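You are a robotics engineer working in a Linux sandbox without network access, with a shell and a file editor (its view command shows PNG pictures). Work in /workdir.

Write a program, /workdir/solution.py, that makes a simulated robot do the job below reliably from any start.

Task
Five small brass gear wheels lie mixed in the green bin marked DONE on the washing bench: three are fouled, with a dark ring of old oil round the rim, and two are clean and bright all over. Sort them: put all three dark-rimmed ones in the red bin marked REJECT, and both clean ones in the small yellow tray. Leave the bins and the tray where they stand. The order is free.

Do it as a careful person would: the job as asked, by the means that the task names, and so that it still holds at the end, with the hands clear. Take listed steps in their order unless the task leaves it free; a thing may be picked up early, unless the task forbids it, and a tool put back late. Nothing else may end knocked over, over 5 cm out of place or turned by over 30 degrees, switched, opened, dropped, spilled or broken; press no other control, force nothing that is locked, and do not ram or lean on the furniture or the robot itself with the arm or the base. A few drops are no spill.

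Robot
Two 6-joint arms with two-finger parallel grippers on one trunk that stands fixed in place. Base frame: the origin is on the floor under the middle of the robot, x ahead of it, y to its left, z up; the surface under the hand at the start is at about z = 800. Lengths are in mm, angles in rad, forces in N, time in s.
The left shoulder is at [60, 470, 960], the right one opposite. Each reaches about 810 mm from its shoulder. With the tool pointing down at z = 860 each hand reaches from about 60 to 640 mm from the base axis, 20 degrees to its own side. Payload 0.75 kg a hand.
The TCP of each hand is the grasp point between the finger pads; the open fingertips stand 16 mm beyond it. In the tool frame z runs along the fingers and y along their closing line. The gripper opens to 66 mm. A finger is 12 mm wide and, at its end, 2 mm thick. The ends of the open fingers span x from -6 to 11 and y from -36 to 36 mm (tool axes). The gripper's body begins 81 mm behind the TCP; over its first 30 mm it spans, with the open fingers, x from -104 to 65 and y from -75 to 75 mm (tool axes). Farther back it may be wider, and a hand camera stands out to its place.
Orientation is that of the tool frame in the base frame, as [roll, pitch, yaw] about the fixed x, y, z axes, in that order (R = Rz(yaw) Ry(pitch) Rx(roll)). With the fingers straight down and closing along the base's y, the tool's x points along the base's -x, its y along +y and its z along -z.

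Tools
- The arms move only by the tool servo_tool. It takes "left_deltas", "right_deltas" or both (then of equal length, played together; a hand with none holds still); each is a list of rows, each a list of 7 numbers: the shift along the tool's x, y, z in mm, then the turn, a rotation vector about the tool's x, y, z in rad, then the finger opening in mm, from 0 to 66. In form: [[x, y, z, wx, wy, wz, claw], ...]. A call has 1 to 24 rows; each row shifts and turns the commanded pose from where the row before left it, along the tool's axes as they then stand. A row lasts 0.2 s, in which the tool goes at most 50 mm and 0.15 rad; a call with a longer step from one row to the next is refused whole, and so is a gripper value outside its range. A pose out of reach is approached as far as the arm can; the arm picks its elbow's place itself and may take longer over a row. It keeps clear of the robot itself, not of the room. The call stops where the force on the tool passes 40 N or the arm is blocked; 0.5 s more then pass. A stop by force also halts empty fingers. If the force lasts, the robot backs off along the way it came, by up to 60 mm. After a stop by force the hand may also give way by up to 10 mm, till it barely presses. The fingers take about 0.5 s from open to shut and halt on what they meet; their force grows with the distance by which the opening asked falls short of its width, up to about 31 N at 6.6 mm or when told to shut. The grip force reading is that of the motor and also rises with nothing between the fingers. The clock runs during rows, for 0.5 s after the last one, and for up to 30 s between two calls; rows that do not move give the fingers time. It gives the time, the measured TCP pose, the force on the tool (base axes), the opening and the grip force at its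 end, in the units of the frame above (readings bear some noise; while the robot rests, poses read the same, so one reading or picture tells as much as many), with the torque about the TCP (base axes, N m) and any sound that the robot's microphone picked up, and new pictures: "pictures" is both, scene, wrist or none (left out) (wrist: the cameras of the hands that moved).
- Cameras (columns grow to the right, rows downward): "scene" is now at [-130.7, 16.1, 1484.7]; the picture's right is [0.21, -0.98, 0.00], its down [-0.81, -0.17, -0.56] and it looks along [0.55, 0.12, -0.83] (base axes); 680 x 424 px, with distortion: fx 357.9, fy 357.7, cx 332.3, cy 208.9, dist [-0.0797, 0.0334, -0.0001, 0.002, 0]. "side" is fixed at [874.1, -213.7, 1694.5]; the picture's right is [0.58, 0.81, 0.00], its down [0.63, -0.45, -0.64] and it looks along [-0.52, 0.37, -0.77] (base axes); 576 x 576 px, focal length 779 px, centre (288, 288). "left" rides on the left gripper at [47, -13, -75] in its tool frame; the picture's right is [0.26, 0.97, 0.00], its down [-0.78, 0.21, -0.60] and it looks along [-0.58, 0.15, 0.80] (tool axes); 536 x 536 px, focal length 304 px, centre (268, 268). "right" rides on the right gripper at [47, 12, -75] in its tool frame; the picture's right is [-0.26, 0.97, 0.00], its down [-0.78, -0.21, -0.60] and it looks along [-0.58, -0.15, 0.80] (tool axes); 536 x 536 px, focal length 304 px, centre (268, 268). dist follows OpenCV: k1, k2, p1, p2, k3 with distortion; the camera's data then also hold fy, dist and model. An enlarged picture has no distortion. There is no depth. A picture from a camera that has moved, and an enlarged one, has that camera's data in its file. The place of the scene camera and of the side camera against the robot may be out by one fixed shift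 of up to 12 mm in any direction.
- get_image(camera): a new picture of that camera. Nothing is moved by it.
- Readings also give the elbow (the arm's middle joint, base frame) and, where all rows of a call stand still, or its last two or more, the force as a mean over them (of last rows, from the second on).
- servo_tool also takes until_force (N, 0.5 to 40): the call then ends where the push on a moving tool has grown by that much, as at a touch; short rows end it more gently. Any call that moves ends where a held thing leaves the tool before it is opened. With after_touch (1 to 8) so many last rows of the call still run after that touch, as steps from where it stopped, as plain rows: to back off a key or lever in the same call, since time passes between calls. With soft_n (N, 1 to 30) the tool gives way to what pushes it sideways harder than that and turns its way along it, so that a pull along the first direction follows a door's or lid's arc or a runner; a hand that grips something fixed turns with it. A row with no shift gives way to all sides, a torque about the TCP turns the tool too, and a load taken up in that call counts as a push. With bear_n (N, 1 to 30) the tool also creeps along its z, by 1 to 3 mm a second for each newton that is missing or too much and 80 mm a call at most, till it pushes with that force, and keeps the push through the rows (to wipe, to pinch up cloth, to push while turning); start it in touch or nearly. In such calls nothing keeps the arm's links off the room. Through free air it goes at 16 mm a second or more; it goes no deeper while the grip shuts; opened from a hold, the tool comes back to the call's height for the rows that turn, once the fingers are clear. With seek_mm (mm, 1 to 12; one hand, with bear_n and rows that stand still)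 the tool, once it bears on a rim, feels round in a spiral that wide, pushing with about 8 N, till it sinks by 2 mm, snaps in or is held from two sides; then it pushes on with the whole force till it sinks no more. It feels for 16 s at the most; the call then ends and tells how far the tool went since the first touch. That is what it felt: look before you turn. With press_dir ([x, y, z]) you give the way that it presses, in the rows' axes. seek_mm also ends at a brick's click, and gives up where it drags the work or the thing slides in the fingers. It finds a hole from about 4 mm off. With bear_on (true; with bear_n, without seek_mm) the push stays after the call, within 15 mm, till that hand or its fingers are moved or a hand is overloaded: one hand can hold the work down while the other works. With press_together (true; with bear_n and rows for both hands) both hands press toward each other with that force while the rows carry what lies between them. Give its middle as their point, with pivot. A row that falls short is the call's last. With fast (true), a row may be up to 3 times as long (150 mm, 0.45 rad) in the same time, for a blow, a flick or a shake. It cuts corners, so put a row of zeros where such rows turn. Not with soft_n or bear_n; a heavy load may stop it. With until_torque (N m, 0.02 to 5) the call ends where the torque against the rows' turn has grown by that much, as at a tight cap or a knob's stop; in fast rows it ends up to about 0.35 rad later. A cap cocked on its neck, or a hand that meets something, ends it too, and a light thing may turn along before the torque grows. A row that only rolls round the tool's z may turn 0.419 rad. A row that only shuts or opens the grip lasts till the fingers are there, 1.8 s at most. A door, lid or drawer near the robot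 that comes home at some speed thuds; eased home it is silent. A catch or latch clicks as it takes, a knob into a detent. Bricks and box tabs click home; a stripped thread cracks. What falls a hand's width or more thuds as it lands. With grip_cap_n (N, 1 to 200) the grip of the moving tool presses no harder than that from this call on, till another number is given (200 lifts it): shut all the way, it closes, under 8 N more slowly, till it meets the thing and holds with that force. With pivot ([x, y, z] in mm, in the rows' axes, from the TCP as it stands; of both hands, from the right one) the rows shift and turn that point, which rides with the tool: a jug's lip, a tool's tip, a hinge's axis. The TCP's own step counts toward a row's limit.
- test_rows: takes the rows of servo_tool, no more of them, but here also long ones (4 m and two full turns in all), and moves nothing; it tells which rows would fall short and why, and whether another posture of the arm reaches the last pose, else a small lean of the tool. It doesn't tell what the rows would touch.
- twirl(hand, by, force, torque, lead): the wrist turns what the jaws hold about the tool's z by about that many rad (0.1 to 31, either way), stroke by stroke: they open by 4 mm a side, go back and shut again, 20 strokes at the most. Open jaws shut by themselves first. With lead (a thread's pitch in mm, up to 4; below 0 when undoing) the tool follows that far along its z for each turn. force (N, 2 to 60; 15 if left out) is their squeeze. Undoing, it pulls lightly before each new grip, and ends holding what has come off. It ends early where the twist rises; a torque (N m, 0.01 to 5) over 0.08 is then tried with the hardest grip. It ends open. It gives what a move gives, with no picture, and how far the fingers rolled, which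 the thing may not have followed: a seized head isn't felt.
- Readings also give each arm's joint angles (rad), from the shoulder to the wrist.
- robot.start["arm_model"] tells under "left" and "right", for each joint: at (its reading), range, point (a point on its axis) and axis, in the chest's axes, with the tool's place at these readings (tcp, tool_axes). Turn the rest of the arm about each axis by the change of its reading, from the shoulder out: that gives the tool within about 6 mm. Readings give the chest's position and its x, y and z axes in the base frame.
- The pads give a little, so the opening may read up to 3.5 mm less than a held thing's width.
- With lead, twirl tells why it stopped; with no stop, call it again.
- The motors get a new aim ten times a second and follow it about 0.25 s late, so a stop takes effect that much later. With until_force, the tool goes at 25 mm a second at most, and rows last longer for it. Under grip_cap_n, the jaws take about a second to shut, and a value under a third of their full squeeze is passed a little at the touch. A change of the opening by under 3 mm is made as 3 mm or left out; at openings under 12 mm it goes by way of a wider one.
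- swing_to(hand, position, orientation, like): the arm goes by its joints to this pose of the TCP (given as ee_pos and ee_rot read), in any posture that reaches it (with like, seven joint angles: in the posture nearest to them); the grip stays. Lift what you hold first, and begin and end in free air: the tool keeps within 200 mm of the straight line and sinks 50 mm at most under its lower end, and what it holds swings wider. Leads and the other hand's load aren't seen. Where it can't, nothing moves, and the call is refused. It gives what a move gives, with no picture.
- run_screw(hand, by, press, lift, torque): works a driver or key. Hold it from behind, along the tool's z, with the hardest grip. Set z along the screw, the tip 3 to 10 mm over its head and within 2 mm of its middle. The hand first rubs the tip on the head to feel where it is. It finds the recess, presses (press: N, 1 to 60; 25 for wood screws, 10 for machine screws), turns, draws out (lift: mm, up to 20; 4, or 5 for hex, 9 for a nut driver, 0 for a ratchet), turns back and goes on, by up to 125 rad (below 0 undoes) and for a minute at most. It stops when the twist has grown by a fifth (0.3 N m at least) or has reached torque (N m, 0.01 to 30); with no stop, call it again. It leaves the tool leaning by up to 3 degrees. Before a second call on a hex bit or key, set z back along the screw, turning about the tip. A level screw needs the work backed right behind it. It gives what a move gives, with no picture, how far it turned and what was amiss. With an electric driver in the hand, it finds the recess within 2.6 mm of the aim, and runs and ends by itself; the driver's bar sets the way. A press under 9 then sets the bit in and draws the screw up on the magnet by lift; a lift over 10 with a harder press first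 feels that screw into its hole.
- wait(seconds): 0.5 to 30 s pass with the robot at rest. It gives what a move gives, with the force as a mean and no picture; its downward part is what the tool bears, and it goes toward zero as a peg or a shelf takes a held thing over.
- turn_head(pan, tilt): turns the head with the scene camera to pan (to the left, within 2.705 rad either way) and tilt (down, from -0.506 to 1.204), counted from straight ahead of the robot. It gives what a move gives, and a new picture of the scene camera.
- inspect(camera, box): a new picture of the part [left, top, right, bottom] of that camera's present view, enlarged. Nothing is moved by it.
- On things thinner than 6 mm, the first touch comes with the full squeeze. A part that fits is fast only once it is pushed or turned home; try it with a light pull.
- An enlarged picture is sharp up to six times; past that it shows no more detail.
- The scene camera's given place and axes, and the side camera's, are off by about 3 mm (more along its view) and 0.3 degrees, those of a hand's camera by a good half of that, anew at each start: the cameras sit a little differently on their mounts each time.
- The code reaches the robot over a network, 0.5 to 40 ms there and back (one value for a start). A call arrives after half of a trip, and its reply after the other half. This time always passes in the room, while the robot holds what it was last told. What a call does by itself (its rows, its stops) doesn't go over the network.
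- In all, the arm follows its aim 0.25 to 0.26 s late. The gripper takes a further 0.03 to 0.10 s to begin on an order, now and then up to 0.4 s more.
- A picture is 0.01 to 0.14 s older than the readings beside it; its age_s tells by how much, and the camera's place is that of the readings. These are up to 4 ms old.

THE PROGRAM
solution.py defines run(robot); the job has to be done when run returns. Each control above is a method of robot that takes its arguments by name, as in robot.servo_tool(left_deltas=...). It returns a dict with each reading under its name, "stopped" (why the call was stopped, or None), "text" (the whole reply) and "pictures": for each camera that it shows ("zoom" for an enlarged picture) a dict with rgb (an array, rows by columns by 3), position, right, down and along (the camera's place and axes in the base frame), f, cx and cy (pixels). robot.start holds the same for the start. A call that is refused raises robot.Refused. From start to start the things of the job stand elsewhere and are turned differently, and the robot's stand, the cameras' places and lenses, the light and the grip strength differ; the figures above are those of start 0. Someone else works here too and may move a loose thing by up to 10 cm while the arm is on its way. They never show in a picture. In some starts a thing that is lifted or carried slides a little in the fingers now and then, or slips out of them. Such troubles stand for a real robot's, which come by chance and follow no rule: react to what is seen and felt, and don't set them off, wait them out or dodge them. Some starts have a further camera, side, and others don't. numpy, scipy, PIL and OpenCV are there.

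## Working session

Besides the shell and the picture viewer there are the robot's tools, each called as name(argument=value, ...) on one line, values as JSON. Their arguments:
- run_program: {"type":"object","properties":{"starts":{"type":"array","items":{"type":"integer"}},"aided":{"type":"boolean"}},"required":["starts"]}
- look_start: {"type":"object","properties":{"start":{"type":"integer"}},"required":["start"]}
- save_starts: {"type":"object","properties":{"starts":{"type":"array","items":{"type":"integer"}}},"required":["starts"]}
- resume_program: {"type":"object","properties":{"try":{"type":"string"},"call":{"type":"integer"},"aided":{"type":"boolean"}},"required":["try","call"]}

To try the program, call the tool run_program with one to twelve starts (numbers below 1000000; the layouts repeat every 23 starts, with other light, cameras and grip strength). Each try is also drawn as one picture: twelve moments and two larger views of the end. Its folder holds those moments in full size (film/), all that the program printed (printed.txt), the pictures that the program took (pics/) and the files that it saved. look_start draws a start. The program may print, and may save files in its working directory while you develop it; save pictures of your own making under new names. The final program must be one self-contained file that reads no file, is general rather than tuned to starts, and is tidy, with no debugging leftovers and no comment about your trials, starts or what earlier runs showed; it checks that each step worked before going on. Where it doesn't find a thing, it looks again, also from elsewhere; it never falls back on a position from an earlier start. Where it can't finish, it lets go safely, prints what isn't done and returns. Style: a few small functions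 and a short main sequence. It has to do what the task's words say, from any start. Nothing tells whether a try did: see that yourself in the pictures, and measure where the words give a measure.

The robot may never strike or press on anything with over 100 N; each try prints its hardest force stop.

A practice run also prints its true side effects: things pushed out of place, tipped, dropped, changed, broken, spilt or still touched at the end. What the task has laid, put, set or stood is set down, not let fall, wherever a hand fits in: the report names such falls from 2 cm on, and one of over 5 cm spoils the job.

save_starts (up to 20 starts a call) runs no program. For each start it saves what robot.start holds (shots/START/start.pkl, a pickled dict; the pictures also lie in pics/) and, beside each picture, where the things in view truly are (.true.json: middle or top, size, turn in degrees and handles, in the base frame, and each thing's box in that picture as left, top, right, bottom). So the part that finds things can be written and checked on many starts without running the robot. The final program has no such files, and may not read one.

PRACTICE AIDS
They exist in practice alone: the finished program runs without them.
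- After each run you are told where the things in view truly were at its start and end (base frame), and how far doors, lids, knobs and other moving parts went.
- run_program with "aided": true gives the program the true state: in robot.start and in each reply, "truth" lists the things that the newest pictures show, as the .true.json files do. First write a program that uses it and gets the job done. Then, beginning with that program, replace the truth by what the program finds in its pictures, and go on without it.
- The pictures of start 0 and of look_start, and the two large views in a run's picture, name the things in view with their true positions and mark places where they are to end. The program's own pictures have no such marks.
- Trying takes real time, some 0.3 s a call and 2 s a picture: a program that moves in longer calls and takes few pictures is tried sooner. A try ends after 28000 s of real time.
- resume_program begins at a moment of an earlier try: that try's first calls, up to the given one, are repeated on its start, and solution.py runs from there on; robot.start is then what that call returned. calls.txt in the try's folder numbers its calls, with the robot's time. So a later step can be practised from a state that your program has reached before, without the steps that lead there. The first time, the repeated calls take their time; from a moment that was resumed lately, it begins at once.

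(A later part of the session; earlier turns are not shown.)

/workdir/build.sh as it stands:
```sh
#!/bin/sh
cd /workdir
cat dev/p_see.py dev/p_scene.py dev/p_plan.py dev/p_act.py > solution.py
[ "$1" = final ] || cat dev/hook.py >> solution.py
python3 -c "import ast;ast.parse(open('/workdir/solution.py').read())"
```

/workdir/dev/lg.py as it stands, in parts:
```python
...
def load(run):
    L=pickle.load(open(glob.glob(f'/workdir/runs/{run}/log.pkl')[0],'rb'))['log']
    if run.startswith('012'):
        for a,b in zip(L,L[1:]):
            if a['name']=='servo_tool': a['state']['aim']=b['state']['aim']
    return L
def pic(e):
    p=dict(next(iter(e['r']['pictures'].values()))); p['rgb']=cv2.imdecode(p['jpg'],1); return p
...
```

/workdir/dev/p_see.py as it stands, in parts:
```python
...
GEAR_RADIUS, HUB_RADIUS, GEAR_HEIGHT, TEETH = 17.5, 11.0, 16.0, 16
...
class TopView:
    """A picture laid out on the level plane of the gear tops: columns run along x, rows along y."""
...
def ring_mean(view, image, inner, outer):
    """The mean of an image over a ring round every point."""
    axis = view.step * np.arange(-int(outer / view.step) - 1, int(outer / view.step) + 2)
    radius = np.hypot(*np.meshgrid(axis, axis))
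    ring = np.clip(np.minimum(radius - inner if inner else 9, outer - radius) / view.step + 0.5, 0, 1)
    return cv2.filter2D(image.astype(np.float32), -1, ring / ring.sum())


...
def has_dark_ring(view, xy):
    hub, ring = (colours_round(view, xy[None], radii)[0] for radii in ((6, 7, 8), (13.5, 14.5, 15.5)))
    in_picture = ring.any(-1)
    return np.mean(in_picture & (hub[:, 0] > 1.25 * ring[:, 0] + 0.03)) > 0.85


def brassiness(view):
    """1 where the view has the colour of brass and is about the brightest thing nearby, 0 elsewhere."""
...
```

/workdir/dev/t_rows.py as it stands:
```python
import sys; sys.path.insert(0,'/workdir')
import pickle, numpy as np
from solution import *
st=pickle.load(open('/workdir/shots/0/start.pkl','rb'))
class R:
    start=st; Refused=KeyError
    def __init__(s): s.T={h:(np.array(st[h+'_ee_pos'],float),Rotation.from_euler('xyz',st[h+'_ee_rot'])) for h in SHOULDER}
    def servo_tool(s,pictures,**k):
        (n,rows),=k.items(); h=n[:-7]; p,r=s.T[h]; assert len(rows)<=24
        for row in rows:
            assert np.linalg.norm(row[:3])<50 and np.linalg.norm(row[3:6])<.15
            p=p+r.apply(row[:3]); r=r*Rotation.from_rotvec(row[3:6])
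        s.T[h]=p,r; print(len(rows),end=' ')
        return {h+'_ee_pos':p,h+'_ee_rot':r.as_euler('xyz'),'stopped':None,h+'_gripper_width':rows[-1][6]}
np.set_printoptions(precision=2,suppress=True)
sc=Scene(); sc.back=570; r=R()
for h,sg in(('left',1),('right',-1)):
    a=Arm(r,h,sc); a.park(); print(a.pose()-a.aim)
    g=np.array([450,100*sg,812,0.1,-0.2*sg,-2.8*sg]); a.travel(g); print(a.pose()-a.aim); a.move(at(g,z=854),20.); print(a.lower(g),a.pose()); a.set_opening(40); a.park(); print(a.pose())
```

View /workdir/pics/a.png

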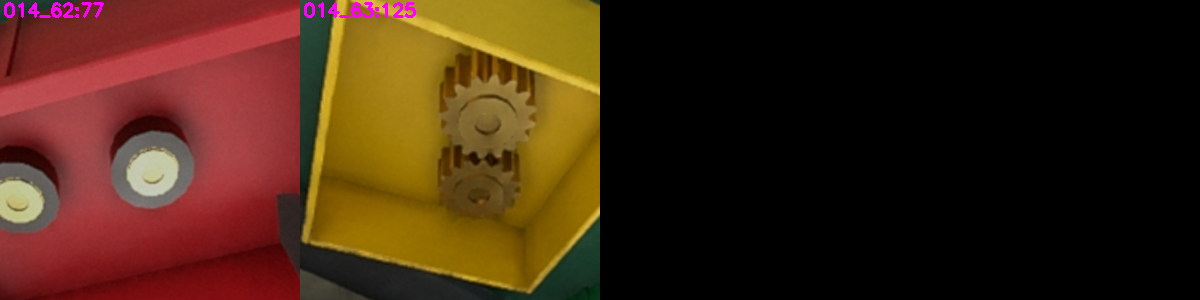

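```bash
cd /workdir && cat > /tmp/d.py <<'EOF'
exec(open('/workdir/dev/lg.py').read().split("if __name__")[0])
L=load('014_start62'); e=L[76]; p=pic(e); aim=e['state']['aim']['right']
view=TopView(p,aim[:2],50,0.75); brass=brassiness(view)
dark = (view.saturation < 0.45) & (brass < 0.5) & ((view.hue < 90) | (view.saturation < 0.25)) | (view.value < 0.1)
hub = ring_mean(view, brass, 0, HUB_RADIUS) - ring_mean(view, brass, HUB_RADIUS, 15)
r,c=np.unravel_index(hub.argmax(),hub.shape); xy=view.origin+view.step*np.array([c,r])
print(hub.max(), ring_mean(view, dark, 13, 16)[r,c], has_dark_ring(view,xy), xy-aim[:2])
print((view.rgb[r,c-24:c+24:3]*255).astype(int).tolist())
print(view.saturation[r,c-24:c+24:3].round(2).tolist())
EOF
python3 /tmp/d.py
```

```text
0.5720687 0.9996573 False [7.  5.5]
[[61, 22, 20], [97, 93, 90], [100, 97, 94], [106, 101, 90], [162, 159, 121], [196, 201, 165], [196, 200, 168], [195, 199, 165], [196, 200, 162], [196, 200, 156], [197, 199, 149], [176, 173, 137], [196, 200, 178], [196, 199, 179], [145, 143, 131], [117, 114, 111]]
[0.6600000262260437, 0.07000000029802322, 0.05999999865889549, 0.15000000596046448, 0.25, 0.18000000715255737, 0.1599999964237213, 0.17000000178813934, 0.1899999976158142, 0.2199999988079071, 0.25, 0.2199999988079071, 0.10999999940395355, 0.10000000149011612, 0.10000000149011612, 0.05000000074505806]
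```

```bash
cd /workdir && ./build.sh final && cp solution.py dev/final_v1.py && awk 'length>120' solution.py | wc -l && python3 -m pyflakes solution.py 2>&1 | head; python3 dev/t_rows.py | tail -2
```

```text
0
python3.13: No module named pyflakes
7 5 1 0.0 [ 450.  -100.   812.     0.1    0.2    2.8]
3 9 24 1 [ 230. -600. 1050.   -0.   -0.   -0.]
```

run_program(starts=[100,101,102,103,104,105,106,107,108,109,110,111])

```text
start 100: the program ran to its end; ended at 186 s after 126 calls; force stops 0; side effects: none; picture: runs/015_start100/film.png
truly, at the start (base frame, mm): oily pinion middle [455.0, 116.0, 812.0], turned 90.0 degrees; inspection reject bin top [480.0, 379.0, 804.0], turned 6.0 degrees; oily pinion middle [405.0, 146.0, 812.0], turned 90.0 degrees; oily pinion middle [505.0, 86.0, 812.0], turned 90.0 degrees; brass pinion middle [405.0, 86.0, 812.0], turned 90.0 degrees; first kit tray top [368.0, -100.0, 803.0], turned 102.0 degrees; brass pinion middle [505.0, 146.0, 812.0], turned 90.0 degrees; kit tray middle [368.0, -100.0, 820.0], turned 100.0 degrees; parts bin middle [455.0, 116.0, 845.0], turned -90.0 degrees; parts bin middle [480.0, 379.0, 835.0], turned 6.0 degrees; ultrasonic cleaner power switch middle [686.0, 80.0, 957.0], turned to 0.0 degrees (shut 0.0, open 90.0); wash button middle [692.0, 195.0, 962.0], slid to -0.0 (shut 0.0, open 4.0); drying cabinet door middle [628.0, -311.0, 1000.0], turned to 0.0 degrees (shut 0.0, open 110.0)
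truly, at the end (base frame, mm): oily pinion middle [470.0, 437.0, 812.0], turned 6.0 degrees; inspection reject bin top [480.0, 379.0, 804.0], turned 6.0 degrees; oily pinion middle [472.0, 377.0, 812.0], turned 125.0 degrees; oily pinion middle [492.0, 337.0, 812.0], turned 65.0 degrees; brass pinion middle [381.0, -114.0, 811.0], turned 103.0 degrees; first kit tray top [367.0, -98.0, 803.0], turned 102.0 degrees; brass pinion middle [358.0, -85.0, 811.0], turned -50.0 degrees; parts bin middle [480.0, 379.0, 835.0], turned 6.0 degrees; drying heat dial middle [637.0, -555.0, 1025.0], turned to 0.0 degrees (shut 0.0, open 120.0); drying cabinet power switch middle [636.0, -665.0, 1025.0], turned to 0.0 degrees (shut 0.0, open 90.0); sponge middle [430.0, -880.0, 816.0]
truly, parts that move: ultrasonic cleaner power switch turns from 0 (shut) to 90 (open) degrees: 0 at the start, 0 to 0 on the way, 0 at the end; wash button slides from 0 (shut) to 4 (open) mm: -0 at the start, -0 to -0 on the way, -0 at the end; drying cabinet door turns from 0 (shut) to 110 (open) degrees: 0 at the start, 0 to 0 on the way, 0 at the end; drying heat dial turns from 0 (shut) to 120 (open) degrees: 0 at the start, 0 to 0 on the way, 0 at the end; drying cabinet power switch turns from 0 (shut) to 90 (open) degrees: 0 at the start, 0 to 0 on the way, 0 at the end; wash time dial turns from 0 (shut) to 60 (open) degrees: 0 at the start, 0 to 0 on the way, 0 at the end; washing bench first drawer slides from 0 (shut) to 331 (open) mm: 0 at the start, 0 to 0 on the way, 0 at the end; cleaner lid turns from 0 (shut) to 100 (open) degrees: -0 at the start, -0 to -0 on the way, -0 at the end
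Done: 3 of 3 fouled gears are in the red box.
Done: 2 of 2 clean gears are in the yellow box.

start 101: the program ran to its end; ended at 196 s after 135 calls; force stops 0; side effects: none; picture: runs/015_start101/film.png
truly, at the start (base frame, mm): oily pinion middle [405.0, 160.0, 812.0], turned 90.0 degrees; inspection reject bin top [374.0, 448.0, 804.0], turned 154.0 degrees; oily pinion middle [355.0, 190.0, 812.0], turned 90.0 degrees; oily pinion middle [455.0, 130.0, 812.0], turned 90.0 degrees; brass pinion middle [355.0, 130.0, 812.0], turned 90.0 degrees; first kit tray top [420.0, -47.0, 803.0], turned -179.0 degrees; brass pinion middle [455.0, 190.0, 812.0], turned 90.0 degrees; kit tray middle [420.0, -47.0, 820.0], turned 179.0 degrees; parts bin middle [405.0, 160.0, 845.0], turned -90.0 degrees; parts bin middle [374.0, 448.0, 835.0], turned 154.0 degrees; wash button middle [642.0, 245.0, 962.0], slid to -0.0 (shut 0.0, open 4.0); drying cabinet door middle [578.0, -261.0, 1000.0], turned to 0.0 degrees (shut 0.0, open 110.0); ultrasonic cleaner power switch middle [636.0, 130.0, 957.0], turned to 0.0 degrees (shut 0.0, open 90.0); cleaner lid middle [688.0, 440.0, 953.0], turned to -0.0 degrees (shut 0.0, open 100.0); wash time dial middle [636.0, 190.0, 882.0], turned to 0.0 degrees (shut 0.0, open 60.0); washing bench first drawer middle [448.0, 170.0, 676.0], slid to 0.0 (shut 0.0, open 331.0)
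truly, at the end (base frame, mm): oily pinion middle [371.0, 455.0, 812.0], turned 91.0 degrees; inspection reject bin top [372.0, 448.0, 804.0], turned 155.0 degrees; oily pinion middle [340.0, 405.0, 812.0], turned 90.0 degrees; oily pinion middle [385.0, 505.0, 812.0], turned 112.0 degrees; brass pinion middle [423.0, -51.0, 811.0], turned 105.0 degrees; first kit tray top [413.0, -39.0, 803.0], turned 175.0 degrees; brass pinion middle [389.0, -21.0, 811.0], turned 26.0 degrees; parts bin middle [372.0, 448.0, 835.0], turned 155.0 degrees; drying cabinet power switch middle [586.0, -615.0, 1025.0], turned to 0.0 degrees (shut 0.0, open 90.0); sponge middle [380.0, -830.0, 816.0]; drying heat dial middle [586.0, -505.0, 1025.0], turned to 0.0 degrees (shut 0.0, open 120.0); washing bench second drawer middle [448.0, -670.0, 676.0], slid to 0.0 (shut 0.0, open 331.0)
truly, parts that move: wash button slides from 0 (shut) to 4 (open) mm: -0 at the start, -0 to -0 on the way, -0 at the end; drying cabinet door turns from 0 (shut) to 110 (open) degrees: 0 at the start, 0 to 0 on the way, 0 at the end; ultrasonic cleaner power switch turns from 0 (shut) to 90 (open) degrees: 0 at the start, 0 to 0 on the way, 0 at the end; cleaner lid turns from 0 (shut) to 100 (open) degrees: -0 at the start, -0 to -0 on the way, -0 at the end; wash time dial turns from 0 (shut) to 60 (open) degrees: 0 at the start, 0 to 0 on the way, 0 at the end; washing bench first drawer slides from 0 (shut) to 331 (open) mm: 0 at the start, 0 to 0 on the way, 0 at the end; washing bench second drawer slides from 0 (shut) to 331 (open) mm: 0 at the start, 0 to 0 on the way, 0 at the end; drying cabinet power switch turns from 0 (shut) to 90 (open) degrees: 0 at the start, 0 to 0 on the way, 0 at the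 end
Trouble: the gear slipped out of the left hand.
Done: 3 of 3 fouled gears are in the red box.
Done: 2 of 2 clean gears are in the yellow box.

start 102: the program ran to its end; ended at 217 s after 149 calls; force stops 0; side effects: none; picture: runs/015_start102/film.png
truly, at the start (base frame, mm): oily pinion middle [505.0, 11.0, 812.0], turned 90.0 degrees; inspection reject bin top [435.0, 243.0, 804.0], turned 83.0 degrees; oily pinion middle [455.0, 41.0, 812.0], turned 90.0 degrees; oily pinion middle [555.0, -19.0, 812.0], turned 90.0 degrees; brass pinion middle [455.0, -19.0, 812.0], turned 90.0 degrees; first kit tray top [475.0, -227.0, 803.0], turned 44.0 degrees; brass pinion middle [555.0, 41.0, 812.0], turned 90.0 degrees; kit tray middle [475.0, -227.0, 820.0], turned 43.0 degrees; parts bin middle [435.0, 243.0, 835.0], turned 83.0 degrees; parts bin middle [505.0, 11.0, 845.0], turned -90.0 degrees; drying cabinet door middle [678.0, -361.0, 1000.0], turned to 0.0 degrees (shut 0.0, open 110.0)
truly, at the end (base frame, mm): oily pinion middle [482.0, 239.0, 812.0], turned 82.0 degrees; inspection reject bin top [435.0, 243.0, 804.0], turned 83.0 degrees; oily pinion middle [423.0, 270.0, 812.0], turned 93.0 degrees; oily pinion middle [414.0, 222.0, 812.0], turned 56.0 degrees; brass pinion middle [478.0, -245.0, 811.0], turned 39.0 degrees; first kit tray top [474.0, -225.0, 803.0], turned 45.0 degrees; brass pinion middle [450.0, -201.0, 811.0], turned 178.0 degrees
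truly, parts that move: drying cabinet door turns from 0 (shut) to 110 (open) degrees: 0 at the start, 0 to 0 on the way, 0 at the end; ultrasonic cleaner power switch turns from 0 (shut) to 90 (open) degrees: 0 at the start, 0 to 0 on the way, 0 at the end; wash time dial turns from 0 (shut) to 60 (open) degrees: 0 at the start, 0 to 0 on the way, 0 at the end; wash button slides from 0 (shut) to 4 (open) mm: -0 at the start, -0 to -0 on the way, -0 at the end; washing bench first drawer slides from 0 (shut) to 331 (open) mm: 0 at the start, 0 to 0 on the way, 0 at the end; cleaner lid turns from 0 (shut) to 100 (open) degrees: -0 at the start, -0 to -0 on the way, -0 at the end; drying heat dial turns from 0 (shut) to 120 (open) degrees: 0 at the start, 0 to 0 on the way, 0 at the end
Trouble: the left hand missed the gear.
Done: 3 of 3 fouled gears are in the red box.
Done: 2 of 2 clean gears are in the yellow box.

start 103: the program ran to its end; ended at 271 s after 167 calls; force stops 0; side effects: none; picture: runs/015_start103/film.png
truly, at the start (base frame, mm): oily pinion middle [405.0, 91.0, 812.0], turned 90.0 degrees; inspection reject bin top [434.0, 398.0, 804.0], turned -7.0 degrees; oily pinion middle [355.0, 121.0, 812.0], turned 90.0 degrees; oily pinion middle [455.0, 61.0, 812.0], turned 90.0 degrees; brass pinion middle [355.0, 61.0, 812.0], turned 90.0 degrees; first kit tray top [466.0, -147.0, 803.0], turned -162.0 degrees; brass pinion middle [455.0, 121.0, 812.0], turned 90.0 degrees; parts bin middle [405.0, 91.0, 845.0], turned -90.0 degrees; parts bin middle [434.0, 398.0, 835.0], turned -7.0 degrees; kit tray middle [466.0, -147.0, 820.0], turned -163.0 degrees; wash button middle [642.0, 195.0, 962.0], slid to -0.0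 (shut 0.0, open 4.0); ultrasonic cleaner power switch middle [636.0, 80.0, 957.0], turned to 0.0 degrees (shut 0.0, open 90.0); wash time dial middle [636.0, 140.0, 882.0], turned to 0.0 degrees (shut 0.0, open 60.0); drying cabinet door middle [578.0, -311.0, 1000.0], turned to 0.0 degrees (shut 0.0, open 110.0); cleaner lid middle [688.0, 390.0, 953.0], turned to -0.0 degrees (shut 0.0, open 100.0); washing bench first drawer middle [448.0, 120.0, 676.0], slid to 0.0 (shut 0.0, open 331.0)
truly, at the end (base frame, mm): oily pinion middle [424.0, 362.0, 812.0], turned -5.0 degrees; inspection reject bin top [432.0, 398.0, 804.0], turned -6.0 degrees; oily pinion middle [435.0, 458.0, 812.0], turned 107.0 degrees; oily pinion middle [425.0, 417.0, 812.0], turned 62.0 degrees; brass pinion middle [493.0, -150.0, 811.0], turned 5.0 degrees; first kit tray top [466.0, -147.0, 803.0], turned -161.0 degrees; brass pinion middle [451.0, -154.0, 811.0], turned 142.0 degrees; drying heat dial middle [586.0, -555.0, 1025.0], turned to 0.0 degrees (shut 0.0, open 120.0); drying cabinet power switch middle [586.0, -665.0, 1025.0], turned to 0.0 degrees (shut 0.0, open 90.0); parts bin middle [432.0, 398.0, 835.0], turned -6.0 degrees; sponge middle [380.0, -880.0, 816.0]; side panel middle [455.0, 890.0, 815.0], turned -90.0 degrees
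truly, parts that move: wash button slides from 0 (shut) to 4 (open) mm: -0 at the start, -0 to -0 on the way, -0 at the end; ultrasonic cleaner power switch turns from 0 (shut) to 90 (open) degrees: 0 at the start, 0 to 0 on the way, 0 at the end; wash time dial turns from 0 (shut) to 60 (open) degrees: 0 at the start, 0 to 0 on the way, 0 at the end; drying cabinet door turns from 0 (shut) to 110 (open) degrees: 0 at the start, 0 to 0 on the way, 0 at the end; cleaner lid turns from 0 (shut) to 100 (open) degrees: -0 at the start, -0 to -0 on the way, -0 at the end; washing bench first drawer slides from 0 (shut) to 331 (open) mm: 0 at the start, 0 to 0 on the way, 0 at the end; drying heat dial turns from 0 (shut) to 120 (open) degrees: 0 at the start, 0 to 0 on the way, 0 at the end; drying cabinet power switch turns from 0 (shut) to 90 (open) degrees: 0 at the start, 0 to 0 on the way, 0 at the end
Trouble: the right hand missed the gear.
Done: 3 of 3 fouled gears are in the red box.
Done: 2 of 2 clean gears are in the yellow box.

start 104: the program ran to its end; ended at 215 s after 154 calls; force stops 0; side effects: none; picture: runs/015_start104/film.png
truly, at the start (base frame, mm): oily pinion middle [455.0, 154.0, 812.0], turned 90.0 degrees; inspection reject bin top [411.0, 397.0, 804.0], turned 113.0 degrees; oily pinion middle [405.0, 184.0, 812.0], turned 90.0 degrees; oily pinion middle [505.0, 124.0, 812.0], turned 90.0 degrees; brass pinion middle [405.0, 124.0, 812.0], turned 90.0 degrees; first kit tray top [364.0, -48.0, 803.0], turned 67.0 degrees; brass pinion middle [505.0, 184.0, 812.0], turned 90.0 degrees; drying heat dial middle [636.0, -555.0, 1025.0], turned to 0.0 degrees (shut 0.0, open 120.0); drying cabinet door middle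 [628.0, -311.0, 1000.0], turned to 0.0 degrees (shut 0.0, open 110.0); drying cabinet power switch middle [636.0, -665.0, 1025.0], turned to 0.0 degrees (shut 0.0, open 90.0); parts bin middle [411.0, 397.0, 835.0], turned 113.0 degrees; parts bin middle [455.0, 154.0, 845.0], turned -90.0 degrees; wash button middle [692.0, 195.0, 962.0], slid to -0.0 (shut 0.0, open 4.0); washing bench second drawer middle [498.0, -720.0, 676.0], slid to 0.0 (shut 0.0, open 331.0)
truly, at the end (base frame, mm): oily pinion middle [398.0, 402.0, 812.0], turned 49.0 degrees; inspection reject bin top [411.0, 397.0, 804.0], turned 113.0 degrees; oily pinion middle [454.0, 413.0, 812.0], turned 53.0 degrees; oily pinion middle [367.0, 381.0, 812.0], turned -6.0 degrees; brass pinion middle [379.0, -60.0, 811.0], turned 114.0 degrees; first kit tray top [362.0, -43.0, 803.0], turned 67.0 degrees; brass pinion middle [348.0, -28.0, 811.0], turned 2.0 degrees; parts bin middle [411.0, 397.0, 835.0], turned 113.0 degrees; drying heat dial middle [636.0, -555.0, 1025.0], turned to 0.0 degrees (shut 0.0, open 120.0); drying cabinet power switch middle [636.0, -665.0, 1025.0], turned to 0.0 degrees (shut 0.0, open 90.0); sponge middle [430.0, -880.0, 816.0]
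truly, parts that move: drying heat dial turns from 0 (shut) to 120 (open) degrees: 0 at the start, 0 to 0 on the way, 0 at the end; drying cabinet door turns from 0 (shut) to 110 (open) degrees: 0 at the start, 0 to 0 on the way, 0 at the end; drying cabinet power switch turns from 0 (shut) to 90 (open) degrees: 0 at the start, 0 to 0 on the way, 0 at the end; wash button slides from 0 (shut) to 4 (open) mm: -0 at the start, -0 to -0 on the way, -0 at the end; washing bench second drawer slides from 0 (shut) to 331 (open) mm: 0 at the start, 0 to 0 on the way, 0 at the end; ultrasonic cleaner power switch turns from 0 (shut) to 90 (open) degrees: 0 at the start, 0 to 0 on the way, 0 at the end; wash time dial turns from 0 (shut) to 60 (open) degrees: 0 at the start, 0 to 0 on the way, 0 at the end; washing bench first drawer slides from 0 (shut) to 331 (open) mm: 0 at the start, 0 to 0 on the way, 0 at the end
Trouble: the clean gear isn't seen where it was set down.
Trouble: the clean gear has moved.
Trouble: the gear slipped out of the left hand.
Done: 3 of 3 fouled gears are in the red box.
Done: 2 of 2 clean gears are in the yellow box.

start 105: the program ran to its end; ended at 252 s after 174 calls; force stops 0; side effects: none; picture: runs/015_start105/film.png
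truly, at the start (base frame, mm): oily pinion middle [505.0, -64.0, 812.0], turned 90.0 degrees; inspection reject bin top [460.0, 202.0, 804.0], turned -15.0 degrees; oily pinion middle [455.0, -34.0, 812.0], turned 90.0 degrees; oily pinion middle [555.0, -94.0, 812.0], turned 90.0 degrees; brass pinion middle [455.0, -94.0, 812.0], turned 90.0 degrees; first kit tray top [525.0, -343.0, 803.0], turned 156.0 degrees; brass pinion middle [555.0, -34.0, 812.0], turned 90.0 degrees; kit tray middle [525.0, -343.0, 820.0], turned 154.0 degrees; parts bin middle [460.0, 202.0, 835.0], turned -15.0 degrees; parts bin middle [505.0, -64.0, 845.0], turned -90.0 degrees; drying cabinet door middle [678.0, -261.0, 1000.0], turned to 0.0 degrees (shut 0.0, open 110.0)
truly, at the end (base frame, mm): oily pinion middle [469.0, 244.0, 812.0], turned 175.0 degrees; inspection reject bin top [459.0, 202.0, 804.0], turned -15.0 degrees; oily pinion middle [450.0, 203.0, 812.0], turned 73.0 degrees; oily pinion middle [473.0, 147.0, 812.0], turned 96.0 degrees; brass pinion middle [516.0, -359.0, 811.0], turned 81.0 degrees; first kit tray top [525.0, -343.0, 803.0], turned 156.0 degrees; brass pinion middle [524.0, -324.0, 811.0], turned 90.0 degrees; sponge middle [480.0, -830.0, 816.0]
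truly, parts that move: drying cabinet door turns from 0 (shut) to 110 (open) degrees: 0 at the start, 0 to 0 on the way, 0 at the end; ultrasonic cleaner power switch turns from 0 (shut) to 90 (open) degrees: 0 at the start, 0 to 0 on the way, 0 at the end; washing bench first drawer slides from 0 (shut) to 331 (open) mm: 0 at the start, 0 to 0 on the way, 0 at the end; wash time dial turns from 0 (shut) to 60 (open) degrees: 0 at the start, 0 to 0 on the way, 0 at the end; wash button slides from 0 (shut) to 4 (open) mm: -0 at the start, -0 to -0 on the way, -0 at the end; drying heat dial turns from 0 (shut) to 120 (open) degrees: 0 at the start, 0 to 0 on the way, 0 at the end; drying cabinet power switch turns from 0 (shut) to 90 (open) degrees: 0 at the start, 0 to 0 on the way, 0 at the end; washing bench second drawer slides from 0 (shut) to 331 (open) mm: 0 at the start, 0 to 0 on the way, 0 at the end
Done: 3 of 3 fouled gears are in the red box.
Done: 2 of 2 clean gears are in the yellow box.

start 106: the program ran to its end; ended at 188 s after 145 calls; force stops 0; side effects: none; picture: runs/015_start106/film.png
truly, at the start (base frame, mm): oily pinion middle [455.0, 163.0, 812.0], turned 90.0 degrees; inspection reject bin top [475.0, 436.0, 804.0], turned -153.0 degrees; oily pinion middle [405.0, 193.0, 812.0], turned 90.0 degrees; oily pinion middle [505.0, 133.0, 812.0], turned 90.0 degrees; brass pinion middle [405.0, 133.0, 812.0], turned 90.0 degrees; first kit tray top [363.0, -49.0, 803.0], turned 126.0 degrees; brass pinion middle [505.0, 193.0, 812.0], turned 90.0 degrees; kit tray middle [363.0, -49.0, 820.0], turned 124.0 degrees; parts bin middle [455.0, 163.0, 845.0], turned -90.0 degrees; ultrasonic cleaner power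 switch middle [686.0, 80.0, 957.0], turned to 0.0 degrees (shut 0.0, open 90.0); parts bin middle [475.0, 436.0, 835.0], turned -153.0 degrees; washing bench first drawer middle [498.0, 120.0, 676.0], slid to 0.0 (shut 0.0, open 331.0)
truly, at the end (base frame, mm): oily pinion middle [464.0, 438.0, 812.0], turned 130.0 degrees; inspection reject bin top [474.0, 436.0, 804.0], turned -154.0 degrees; oily pinion middle [447.0, 475.0, 812.0], turned 150.0 degrees; oily pinion middle [498.0, 400.0, 812.0], turned 103.0 degrees; brass pinion middle [347.0, -41.0, 811.0], turned 100.0 degrees; first kit tray top [374.0, -53.0, 803.0], turned 118.0 degrees; brass pinion middle [386.0, -86.0, 811.0], turned 26.0 degrees; parts bin middle [474.0, 436.0, 835.0], turned -154.0 degrees; sponge middle [430.0, -880.0, 816.0]; drying cabinet power switch middle [636.0, -665.0, 1025.0], turned to 0.0 degrees (shut 0.0, open 90.0); drying heat dial middle [637.0, -555.0, 1025.0], turned to 0.0 degrees (shut 0.0, open 120.0)
truly, parts that move: ultrasonic cleaner power switch turns from 0 (shut) to 90 (open) degrees: 0 at the start, 0 to 0 on the way, 0 at the end; washing bench first drawer slides from 0 (shut) to 331 (open) mm: 0 at the start, 0 to 0 on the way, 0 at the end; drying heat dial turns from 0 (shut) to 120 (open) degrees: 0 at the start, 0 to 0 on the way, 0 at the end; drying cabinet power switch turns from 0 (shut) to 90 (open) degrees: 0 at the start, 0 to 0 on the way, 0 at the end; wash button slides from 0 (shut) to 4 (open) mm: -0 at the start, -0 to -0 on the way, -0 at the end; wash time dial turns from 0 (shut) to 60 (open) degrees: 0 at the start, 0 to 0 on the way, 0 at the end; cleaner lid turns from 0 (shut) to 100 (open) degrees: -0 at the start, -0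 to -0 on the way, -0 at the end; drying cabinet door turns from 0 (shut) to 110 (open) degrees: 0 at the start, 0 to 0 on the way, 0 at the end
Trouble: the gear slipped out of the left hand.
Done: 3 of 3 fouled gears are in the red box.
Done: 2 of 2 clean gears are in the yellow box.

start 107: the program ran to its end; ended at 196 s after 134 calls; force stops 0; side effects: none; picture: runs/015_start107/film.png
truly, at the start (base frame, mm): oily pinion middle [455.0, -151.0, 812.0], turned 90.0 degrees; inspection reject bin top [399.0, 107.0, 804.0], turned 129.0 degrees; oily pinion middle [405.0, -121.0, 812.0], turned 90.0 degrees; oily pinion middle [505.0, -181.0, 812.0], turned 90.0 degrees; brass pinion middle [405.0, -181.0, 812.0], turned 90.0 degrees; first kit tray top [449.0, -411.0, 803.0], turned 107.0 degrees; brass pinion middle [505.0, -121.0, 812.0], turned 90.0 degrees; parts bin middle [399.0, 107.0, 835.0], turned 129.0 degrees; parts bin middle [455.0, -151.0, 845.0], turned -90.0 degrees; drying cabinet door middle [628.0, -311.0, 1000.0], turned to 0.0 degrees (shut 0.0, open 110.0); kit tray middle [449.0, -411.0, 820.0], turned 105.0 degrees; drying heat dial middle [636.0, -555.0, 1025.0], turned to 0.0 degrees (shut 0.0, open 120.0); ultrasonic cleaner power switch middle [686.0, 80.0, 957.0], turned to 0.0 degrees (shut 0.0, open 90.0); washing bench first drawer middle [498.0, 120.0, 676.0], slid to 0.0 (shut 0.0, open 331.0); wash time dial middle [686.0, 140.0, 882.0], turned to 0.0 degrees (shut 0.0, open 60.0)
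truly, at the end (base frame, mm): oily pinion middle [344.0, 116.0, 812.0], turned 53.0 degrees; inspection reject bin top [380.0, 103.0, 804.0], turned 129.0 degrees; oily pinion middle [351.0, 68.0, 812.0], turned 18.0 degrees; oily pinion middle [385.0, 94.0, 812.0], turned 124.0 degrees; brass pinion middle [482.0, -402.0, 811.0], turned -169.0 degrees; first kit tray top [449.0, -411.0, 803.0], turned 107.0 degrees; brass pinion middle [431.0, -412.0, 811.0], turned 48.0 degrees; kit tray middle [449.0, -411.0, 820.0], turned 105.0 degrees; drying heat dial middle [636.0, -555.0, 1025.0], turned to 0.0 degrees (shut 0.0, open 120.0); drying cabinet power switch middle [636.0, -665.0, 1025.0], turned to 0.0 degrees (shut 0.0, open 90.0); sponge middle [430.0, -880.0, 816.0]
truly, parts that move: drying cabinet door turns from 0 (shut) to 110 (open) degrees: 0 at the start, 0 to 0 on the way, 0 at the end; drying heat dial turns from 0 (shut) to 120 (open) degrees: 0 at the start, 0 to 0 on the way, 0 at the end; ultrasonic cleaner power switch turns from 0 (shut) to 90 (open) degrees: 0 at the start, 0 to 0 on the way, 0 at the end; washing bench first drawer slides from 0 (shut) to 331 (open) mm: 0 at the start, 0 to 0 on the way, 0 at the end; wash time dial turns from 0 (shut) to 60 (open) degrees: 0 at the start, 0 to 0 on the way, 0 at the end; drying cabinet power switch turns from 0 (shut) to 90 (open) degrees: 0 at the start, 0 to 0 on the way, 0 at the end; wash button slides from 0 (shut) to 4 (open) mm: -0 at the start, -0 to -0 on the way, -0 at the end; washing bench second drawer slides from 0 (shut) to 331 (open) mm: 0 at the start, 0 to 0 on the way, 0 at the end
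Trouble: the right hand missed the gear.
Done: 3 of 3 fouled gears are in the red box.
Done: 2 of 2 clean gears are in the yellow box.

start 108: the program ran to its end; ended at 220 s after 150 calls; force stops 0; side effects: none; picture: runs/015_start108/film.png
truly, at the start (base frame, mm): oily pinion middle [455.0, -214.0, 812.0], turned 90.0 degrees; inspection reject bin top [399.0, 73.0, 804.0], turned 44.0 degrees; oily pinion middle [405.0, -184.0, 812.0], turned 90.0 degrees; oily pinion middle [505.0, -244.0, 812.0], turned 90.0 degrees; brass pinion middle [405.0, -244.0, 812.0], turned 90.0 degrees; first kit tray top [502.0, -508.0, 803.0], turned 180.0 degrees; brass pinion middle [505.0, -184.0, 812.0], turned 90.0 degrees; parts bin middle [399.0, 73.0, 835.0], turned 44.0 degrees; parts bin middle [455.0, -214.0, 845.0], turned -90.0 degrees; drying cabinet door middle [628.0, -361.0, 1000.0], turned to 0.0 degrees (shut 0.0, open 110.0); ultrasonic cleaner power switch middle [686.0, 30.0, 957.0], turned to 0.0 degrees (shut 0.0, open 90.0); washing bench first drawer middle [498.0, 70.0, 676.0], slid to 0.0 (shut 0.0, open 331.0); wash button middle [692.0, 145.0, 962.0], slid to -0.0 (shut 0.0, open 4.0); wash time dial middle [686.0, 90.0, 882.0], turned to 0.0 degrees (shut 0.0, open 60.0)
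truly, at the end (base frame, mm): oily pinion middle [395.0, 69.0, 812.0], turned 24.0 degrees; inspection reject bin top [398.0, 71.0, 804.0], turned 44.0 degrees; oily pinion middle [426.0, 36.0, 812.0], turned 23.0 degrees; oily pinion middle [357.0, 105.0, 812.0], turned -166.0 degrees; brass pinion middle [484.0, -532.0, 811.0], turned 87.0 degrees; first kit tray top [498.0, -508.0, 803.0], turned 179.0 degrees; brass pinion middle [511.0, -495.0, 811.0], turned 86.0 degrees; kit tray middle [498.0, -508.0, 820.0], turned 178.0 degrees; drying heat dial middle [637.0, -605.0, 1025.0], turned to 0.0 degrees (shut 0.0, open 120.0); drying cabinet power switch middle [636.0, -715.0, 1025.0], turned to 0.0 degrees (shut 0.0, open 90.0); side panel middle [505.0, 840.0, 815.0], turned -90.0 degrees
truly, parts that move: drying cabinet door turns from 0 (shut) to 110 (open) degrees: 0 at the start, 0 to 0 on the way, 0 at the end; ultrasonic cleaner power switch turns from 0 (shut) to 90 (open) degrees: 0 at the start, 0 to 0 on the way, 0 at the end; washing bench first drawer slides from 0 (shut) to 331 (open) mm: 0 at the start, 0 to 0 on the way, 0 at the end; wash button slides from 0 (shut) to 4 (open) mm: -0 at the start, -0 to -0 on the way, -0 at the end; wash time dial turns from 0 (shut) to 60 (open) degrees: 0 at the start, 0 to 0 on the way, 0 at the end; drying heat dial turns from 0 (shut) to 120 (open) degrees: 0 at the start, 0 to 0 on the way, 0 at the end; drying cabinet power switch turns from 0 (shut) to 90 (open) degrees: 0 at the start, 0 to 0 on the way, 0 at the end; cleaner lid turns from 0 (shut) to 100 (open) degrees: -0 at the start, -0 to -0 on the way, -0 at the end
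Trouble: the clean gear has moved.
Trouble: something is in the way of the gear.
Done: 3 of 3 fouled gears are in the red box.
Done: 2 of 2 clean gears are in the yellow box.

start 109: the program ran to its end; ended at 319 s after 241 calls; force stops 0; side effects: none; picture: runs/015_start109/film.png
truly, at the start (base frame, mm): oily pinion middle [455.0, -218.0, 812.0], turned 90.0 degrees; inspection reject bin top [431.0, 55.0, 804.0], turned -164.0 degrees; oily pinion middle [405.0, -188.0, 812.0], turned 90.0 degrees; oily pinion middle [505.0, -248.0, 812.0], turned 90.0 degrees; brass pinion middle [405.0, -248.0, 812.0], turned 90.0 degrees; first kit tray top [516.0, -458.0, 803.0], turned 113.0 degrees; brass pinion middle [505.0, -188.0, 812.0], turned 90.0 degrees; drying cabinet door middle [628.0, -361.0, 1000.0], turned to 0.0 degrees (shut 0.0, open 110.0); drying heat dial middle [636.0, -605.0, 1025.0], turned to 0.0 degrees (shut 0.0, open 120.0); kit tray middle [516.0, -458.0, 820.0], turned 111.0 degrees; parts bin middle [455.0, -218.0, 845.0], turned -90.0 degrees; cleaner lid middle [738.0, 340.0, 953.0], turned to -0.0 degrees (shut 0.0, open 100.0)
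truly, at the end (base frame, mm): oily pinion middle [420.0, -9.0, 812.0], turned -123.0 degrees; inspection reject bin top [414.0, 45.0, 804.0], turned -161.0 degrees; oily pinion middle [386.0, 33.0, 812.0], turned -6.0 degrees; oily pinion middle [424.0, 51.0, 812.0], turned -141.0 degrees; brass pinion middle [466.0, -470.0, 811.0], turned 72.0 degrees; first kit tray top [495.0, -456.0, 803.0], turned 121.0 degrees; brass pinion middle [508.0, -434.0, 811.0], turned 111.0 degrees; kit tray middle [495.0, -456.0, 820.0], turned 119.0 degrees; drying heat dial middle [636.0, -605.0, 1025.0], turned to 0.0 degrees (shut 0.0, open 120.0); drying cabinet power switch middle [636.0, -715.0, 1025.0], turned to 0.0 degrees (shut 0.0, open 90.0); side panel middle [505.0, 840.0, 815.0], turned -90.0 degrees
truly, parts that move: drying cabinet door turns from 0 (shut) to 110 (open) degrees: 0 at the start, 0 to 0 on the way, 0 at the end; drying heat dial turns from 0 (shut) to 120 (open) degrees: 0 at the start, 0 to 0 on the way, 0 at the end; cleaner lid turns from 0 (shut) to 100 (open) degrees: -0 at the start, -0 to -0 on the way, -0 at the end; ultrasonic cleaner power switch turns from 0 (shut) to 90 (open) degrees: 0 at the start, 0 to 0 on the way, 0 at the end; wash button slides from 0 (shut) to 4 (open) mm: -0 at the start, -0 to -0 on the way, -0 at the end; wash time dial turns from 0 (shut) to 60 (open) degrees: 0 at the start, 0 to 0 on the way, 0 at the end; washing bench second drawer slides from 0 (shut) to 331 (open) mm: 0 at the start, 0 to 0 on the way, 0 at the end; drying cabinet power switch turns from 0 (shut) to 90 (open) degrees: 0 at the start, 0 to 0 on the way, 0 at the end
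Trouble: the yellow box isn't where it was.
Trouble: the yellow box isn't where it was.
Trouble: the yellow box isn't where it was.
Trouble: the yellow box isn't where it was.
Trouble: the right hand missed the gear.
Done: 3 of 3 fouled gears are in the red box.
Done: 2 of 2 clean gears are in the yellow box.

start 110: the program ran to its end; ended at 275 s after 177 calls; force stops 0; side effects: none; picture: runs/015_start110/film.png
truly, at the start (base frame, mm): oily pinion middle [505.0, -102.0, 812.0], turned 90.0 degrees; inspection reject bin top [430.0, 150.0, 804.0], turned -180.0 degrees; oily pinion middle [455.0, -72.0, 812.0], turned 90.0 degrees; oily pinion middle [555.0, -132.0, 812.0], turned 90.0 degrees; brass pinion middle [455.0, -132.0, 812.0], turned 90.0 degrees; first kit tray top [516.0, -381.0, 803.0], turned 146.0 degrees; brass pinion middle [555.0, -72.0, 812.0], turned 90.0 degrees; parts bin middle [430.0, 150.0, 835.0], turned -180.0 degrees; parts bin middle [505.0, -102.0, 845.0], turned -90.0 degrees; drying cabinet door middle [678.0, -311.0, 1000.0], turned to 0.0 degrees (shut 0.0, open 110.0); kit tray middle [516.0, -381.0, 820.0], turned 144.0 degrees
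truly, at the end (base frame, mm): oily pinion middle [423.0, 104.0, 812.0], turned 42.0 degrees; inspection reject bin top [430.0, 150.0, 804.0], turned -180.0 degrees; oily pinion middle [422.0, 158.0, 812.0], turned 73.0 degrees; oily pinion middle [420.0, 205.0, 812.0], turned 59.0 degrees; brass pinion middle [503.0, -390.0, 811.0], turned 72.0 degrees; first kit tray top [514.0, -381.0, 803.0], turned 146.0 degrees; brass pinion middle [526.0, -363.0, 811.0], turned 88.0 degrees; kit tray middle [514.0, -381.0, 820.0], turned 144.0 degrees; sponge middle [480.0, -880.0, 816.0]
truly, parts that move: drying cabinet door turns from 0 (shut) to 110 (open) degrees: 0 at the start, 0 to 0 on the way, 0 at the end; ultrasonic cleaner power switch turns from 0 (shut) to 90 (open) degrees: 0 at the start, 0 to 0 on the way, 0 at the end; wash time dial turns from 0 (shut) to 60 (open) degrees: 0 at the start, 0 to 0 on the way, 0 at the end; washing bench first drawer slides from 0 (shut) to 331 (open) mm: 0 at the start, 0 to 0 on the way, 0 at the end; wash button slides from 0 (shut) to 4 (open) mm: -0 at the start, -0 to -0 on the way, -0 at the end; drying heat dial turns from 0 (shut) to 120 (open) degrees: 0 at the start, 0 to 0 on the way, 0 at the end; drying cabinet power switch turns from 0 (shut) to 90 (open) degrees: 0 at the start, 0 to 0 on the way, 0 at the end; washing bench second drawer slides from 0 (shut) to 331 (open) mm: 0 at the start, 0 to 0 on the way, 0 at the end
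Done: 3 of 3 fouled gears are in the red box.
Done: 2 of 2 clean gears are in the yellow box.

start 111: the program ran to its end; ended at 203 s after 135 calls; force stops 0; side effects: none; picture: runs/015_start111/film.png
truly, at the start (base frame, mm): oily pinion middle [405.0, -201.0, 812.0], turned 90.0 degrees; inspection reject bin top [396.0, 15.0, 804.0], turned 99.0 degrees; oily pinion middle [355.0, -171.0, 812.0], turned 90.0 degrees; oily pinion middle [455.0, -231.0, 812.0], turned 90.0 degrees; brass pinion middle [355.0, -231.0, 812.0], turned 90.0 degrees; first kit tray top [472.0, -487.0, 803.0], turned -166.0 degrees; brass pinion middle [455.0, -171.0, 812.0], turned 90.0 degrees; parts bin middle [396.0, 15.0, 835.0], turned 99.0 degrees; drying cabinet door middle [578.0, -311.0, 1000.0], turned to 0.0 degrees (shut 0.0, open 110.0); parts bin middle [405.0, -201.0, 845.0], turned -90.0 degrees; ultrasonic cleaner power switch middle [636.0, 80.0, 957.0], turned to 0.0 degrees (shut 0.0, open 90.0); wash time dial middle [636.0, 140.0, 882.0], turned to 0.0 degrees (shut 0.0, open 60.0); wash button middle [642.0, 195.0, 962.0], slid to -0.0 (shut 0.0, open 4.0); drying heat dial middle [587.0, -555.0, 1025.0], turned to 0.0 degrees (shut 0.0, open 120.0); washing bench first drawer middle [448.0, 120.0, 676.0], slid to 0.0 (shut 0.0, open 331.0); kit tray middle [472.0, -487.0, 820.0], turned -167.0 degrees
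truly, at the end (base frame, mm): oily pinion middle [347.0, 9.0, 812.0], turned 100.0 degrees; inspection reject bin top [396.0, 15.0, 804.0], turned 99.0 degrees; oily pinion middle [433.0, 21.0, 812.0], turned -70.0 degrees; oily pinion middle [387.0, 4.0, 812.0], turned 169.0 degrees; brass pinion middle [448.0, -480.0, 811.0], turned -15.0 degrees; first kit tray top [472.0, -487.0, 803.0], turned -166.0 degrees; brass pinion middle [503.0, -480.0, 811.0], turned 81.0 degrees; drying heat dial middle [587.0, -555.0, 1025.0], turned to 0.0 degrees (shut 0.0, open 120.0); kit tray middle [472.0, -487.0, 820.0], turned -167.0 degrees; drying cabinet power switch middle [586.0, -665.0, 1025.0], turned to 0.0 degrees (shut 0.0, open 90.0); sponge middle [380.0, -880.0, 816.0]; side panel middle [455.0, 890.0, 815.0], turned -90.0 degrees
truly, parts that move: drying cabinet door turns from 0 (shut) to 110 (open) degrees: 0 at the start, 0 to 0 on the way, 0 at the end; ultrasonic cleaner power switch turns from 0 (shut) to 90 (open) degrees: 0 at the start, 0 to 0 on the way, 0 at the end; wash time dial turns from 0 (shut) to 60 (open) degrees: 0 at the start, 0 to 0 on the way, 0 at the end; wash button slides from 0 (shut) to 4 (open) mm: -0 at the start, -0 to -0 on the way, -0 at the end; drying heat dial turns from 0 (shut) to 120 (open) degrees: 0 at the start, 0 to 0 on the way, 0 at the end; washing bench first drawer slides from 0 (shut) to 331 (open) mm: 0 at the start, 0 to 0 on the way, 0 at the end; drying cabinet power switch turns from 0 (shut) to 90 (open) degrees: 0 at the start, 0 to 0 on the way, 0 at the end; washing bench second drawer slides from 0 (shut) to 331 (open) mm: 0 at the start, 0 to 0 on the way, 0 at the end
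Trouble: the right hand missed the gear.
Done: 3 of 3 fouled gears are in the red box.
Done: 2 of 2 clean gears are in the yellow box.
```

View /workdir/runs/015_start109/film.png

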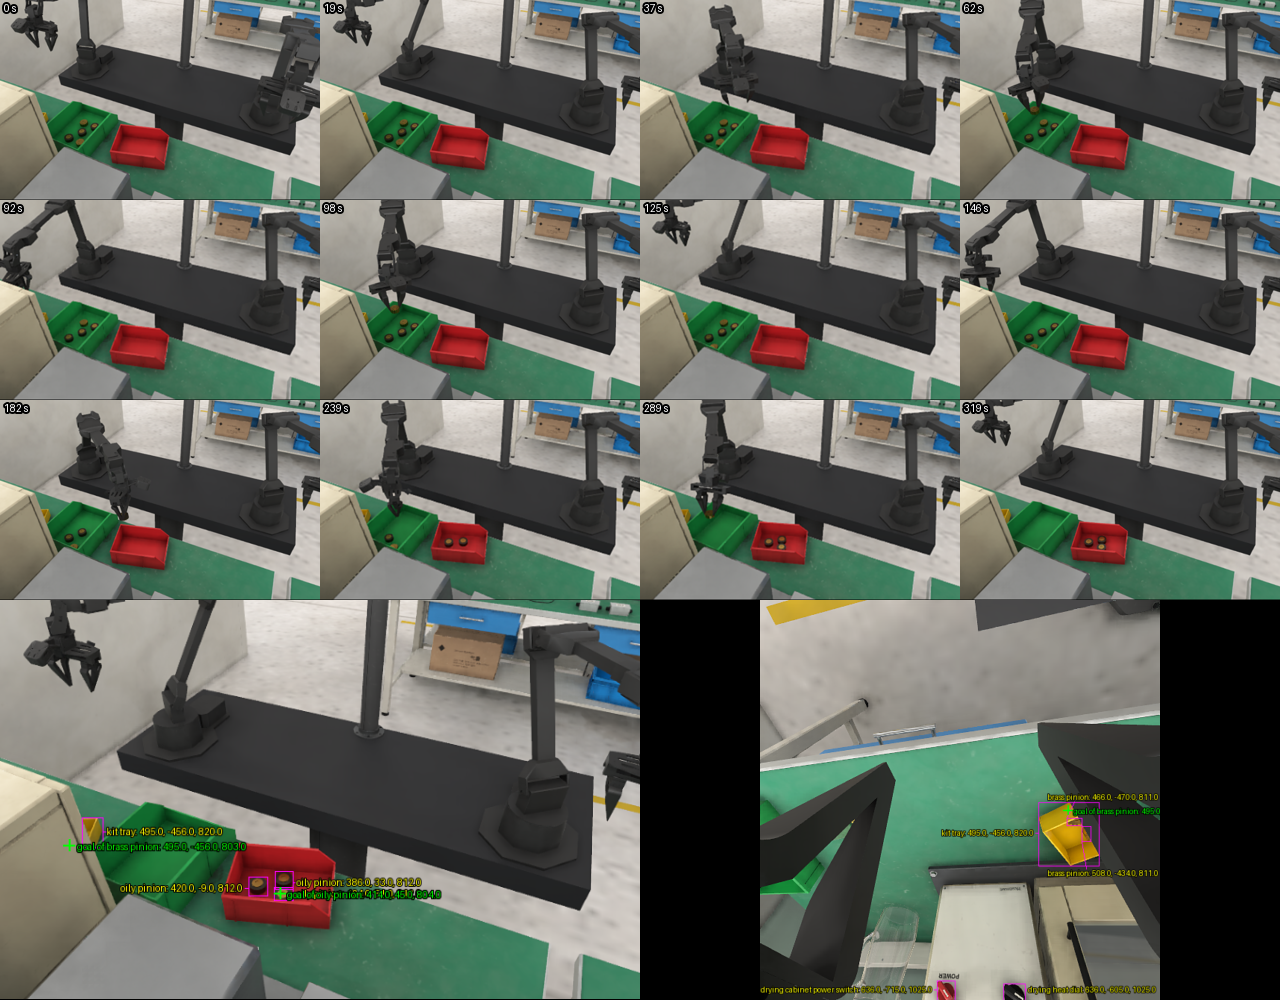

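```bash
cd /workdir; ls runs/015_start109 runs/015_start109/pics | head -30; ls runs/015_start109/pics | wc -l; sed -n 1,30p runs/015_start109/calls.txt | cut -c1-200
```

```text
runs/015_start109:
calls.txt
film
film.png
pics
printed.txt
solution.py

runs/015_start109/pics:
000_left.json
000_left.png
000_right.json
000_right.png
000_scene.json
000_scene.png
000_side.json
000_side.png
003_scene.json
003_scene.png
004_zoom.json
004_zoom.png
005_zoom.json
005_zoom.png
007_left.json
007_left.png
011_right.json
011_right.png
014_scene.json
014_scene.png
015_zoom.json
196
1 2.0 s servo_tool
2 3.7 s servo_tool
3 3.7 s get_image
4 4.2 s inspect
5 4.5 s inspect
6 8.5 s servo_tool
7 8.5 s get_image
8 12.5 s servo_tool
9 15.4 s servo_tool
10 15.4 s get_image
11 18.8 s servo_tool
12 18.8 s get_image
13 19.2 s inspect
14 19.6 s inspect
15 19.9 s inspect
16 20.2 s inspect
17 20.5 s inspect
18 24.3 s servo_tool
19 24.3 s get_image
20 26.7 s servo_tool
21 26.7 s get_image
22 29.0 s servo_tool
23 29.0 s get_image
24 31.2 s servo_tool
25 31.2 s get_image
26 31.6 s inspect
27 32.0 s inspect
28 32.3 s inspect
29 32.6 s inspect
30 33.0 s inspect
```

```bash
cd /workdir && ./build.sh
```

```text
(no output)
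```

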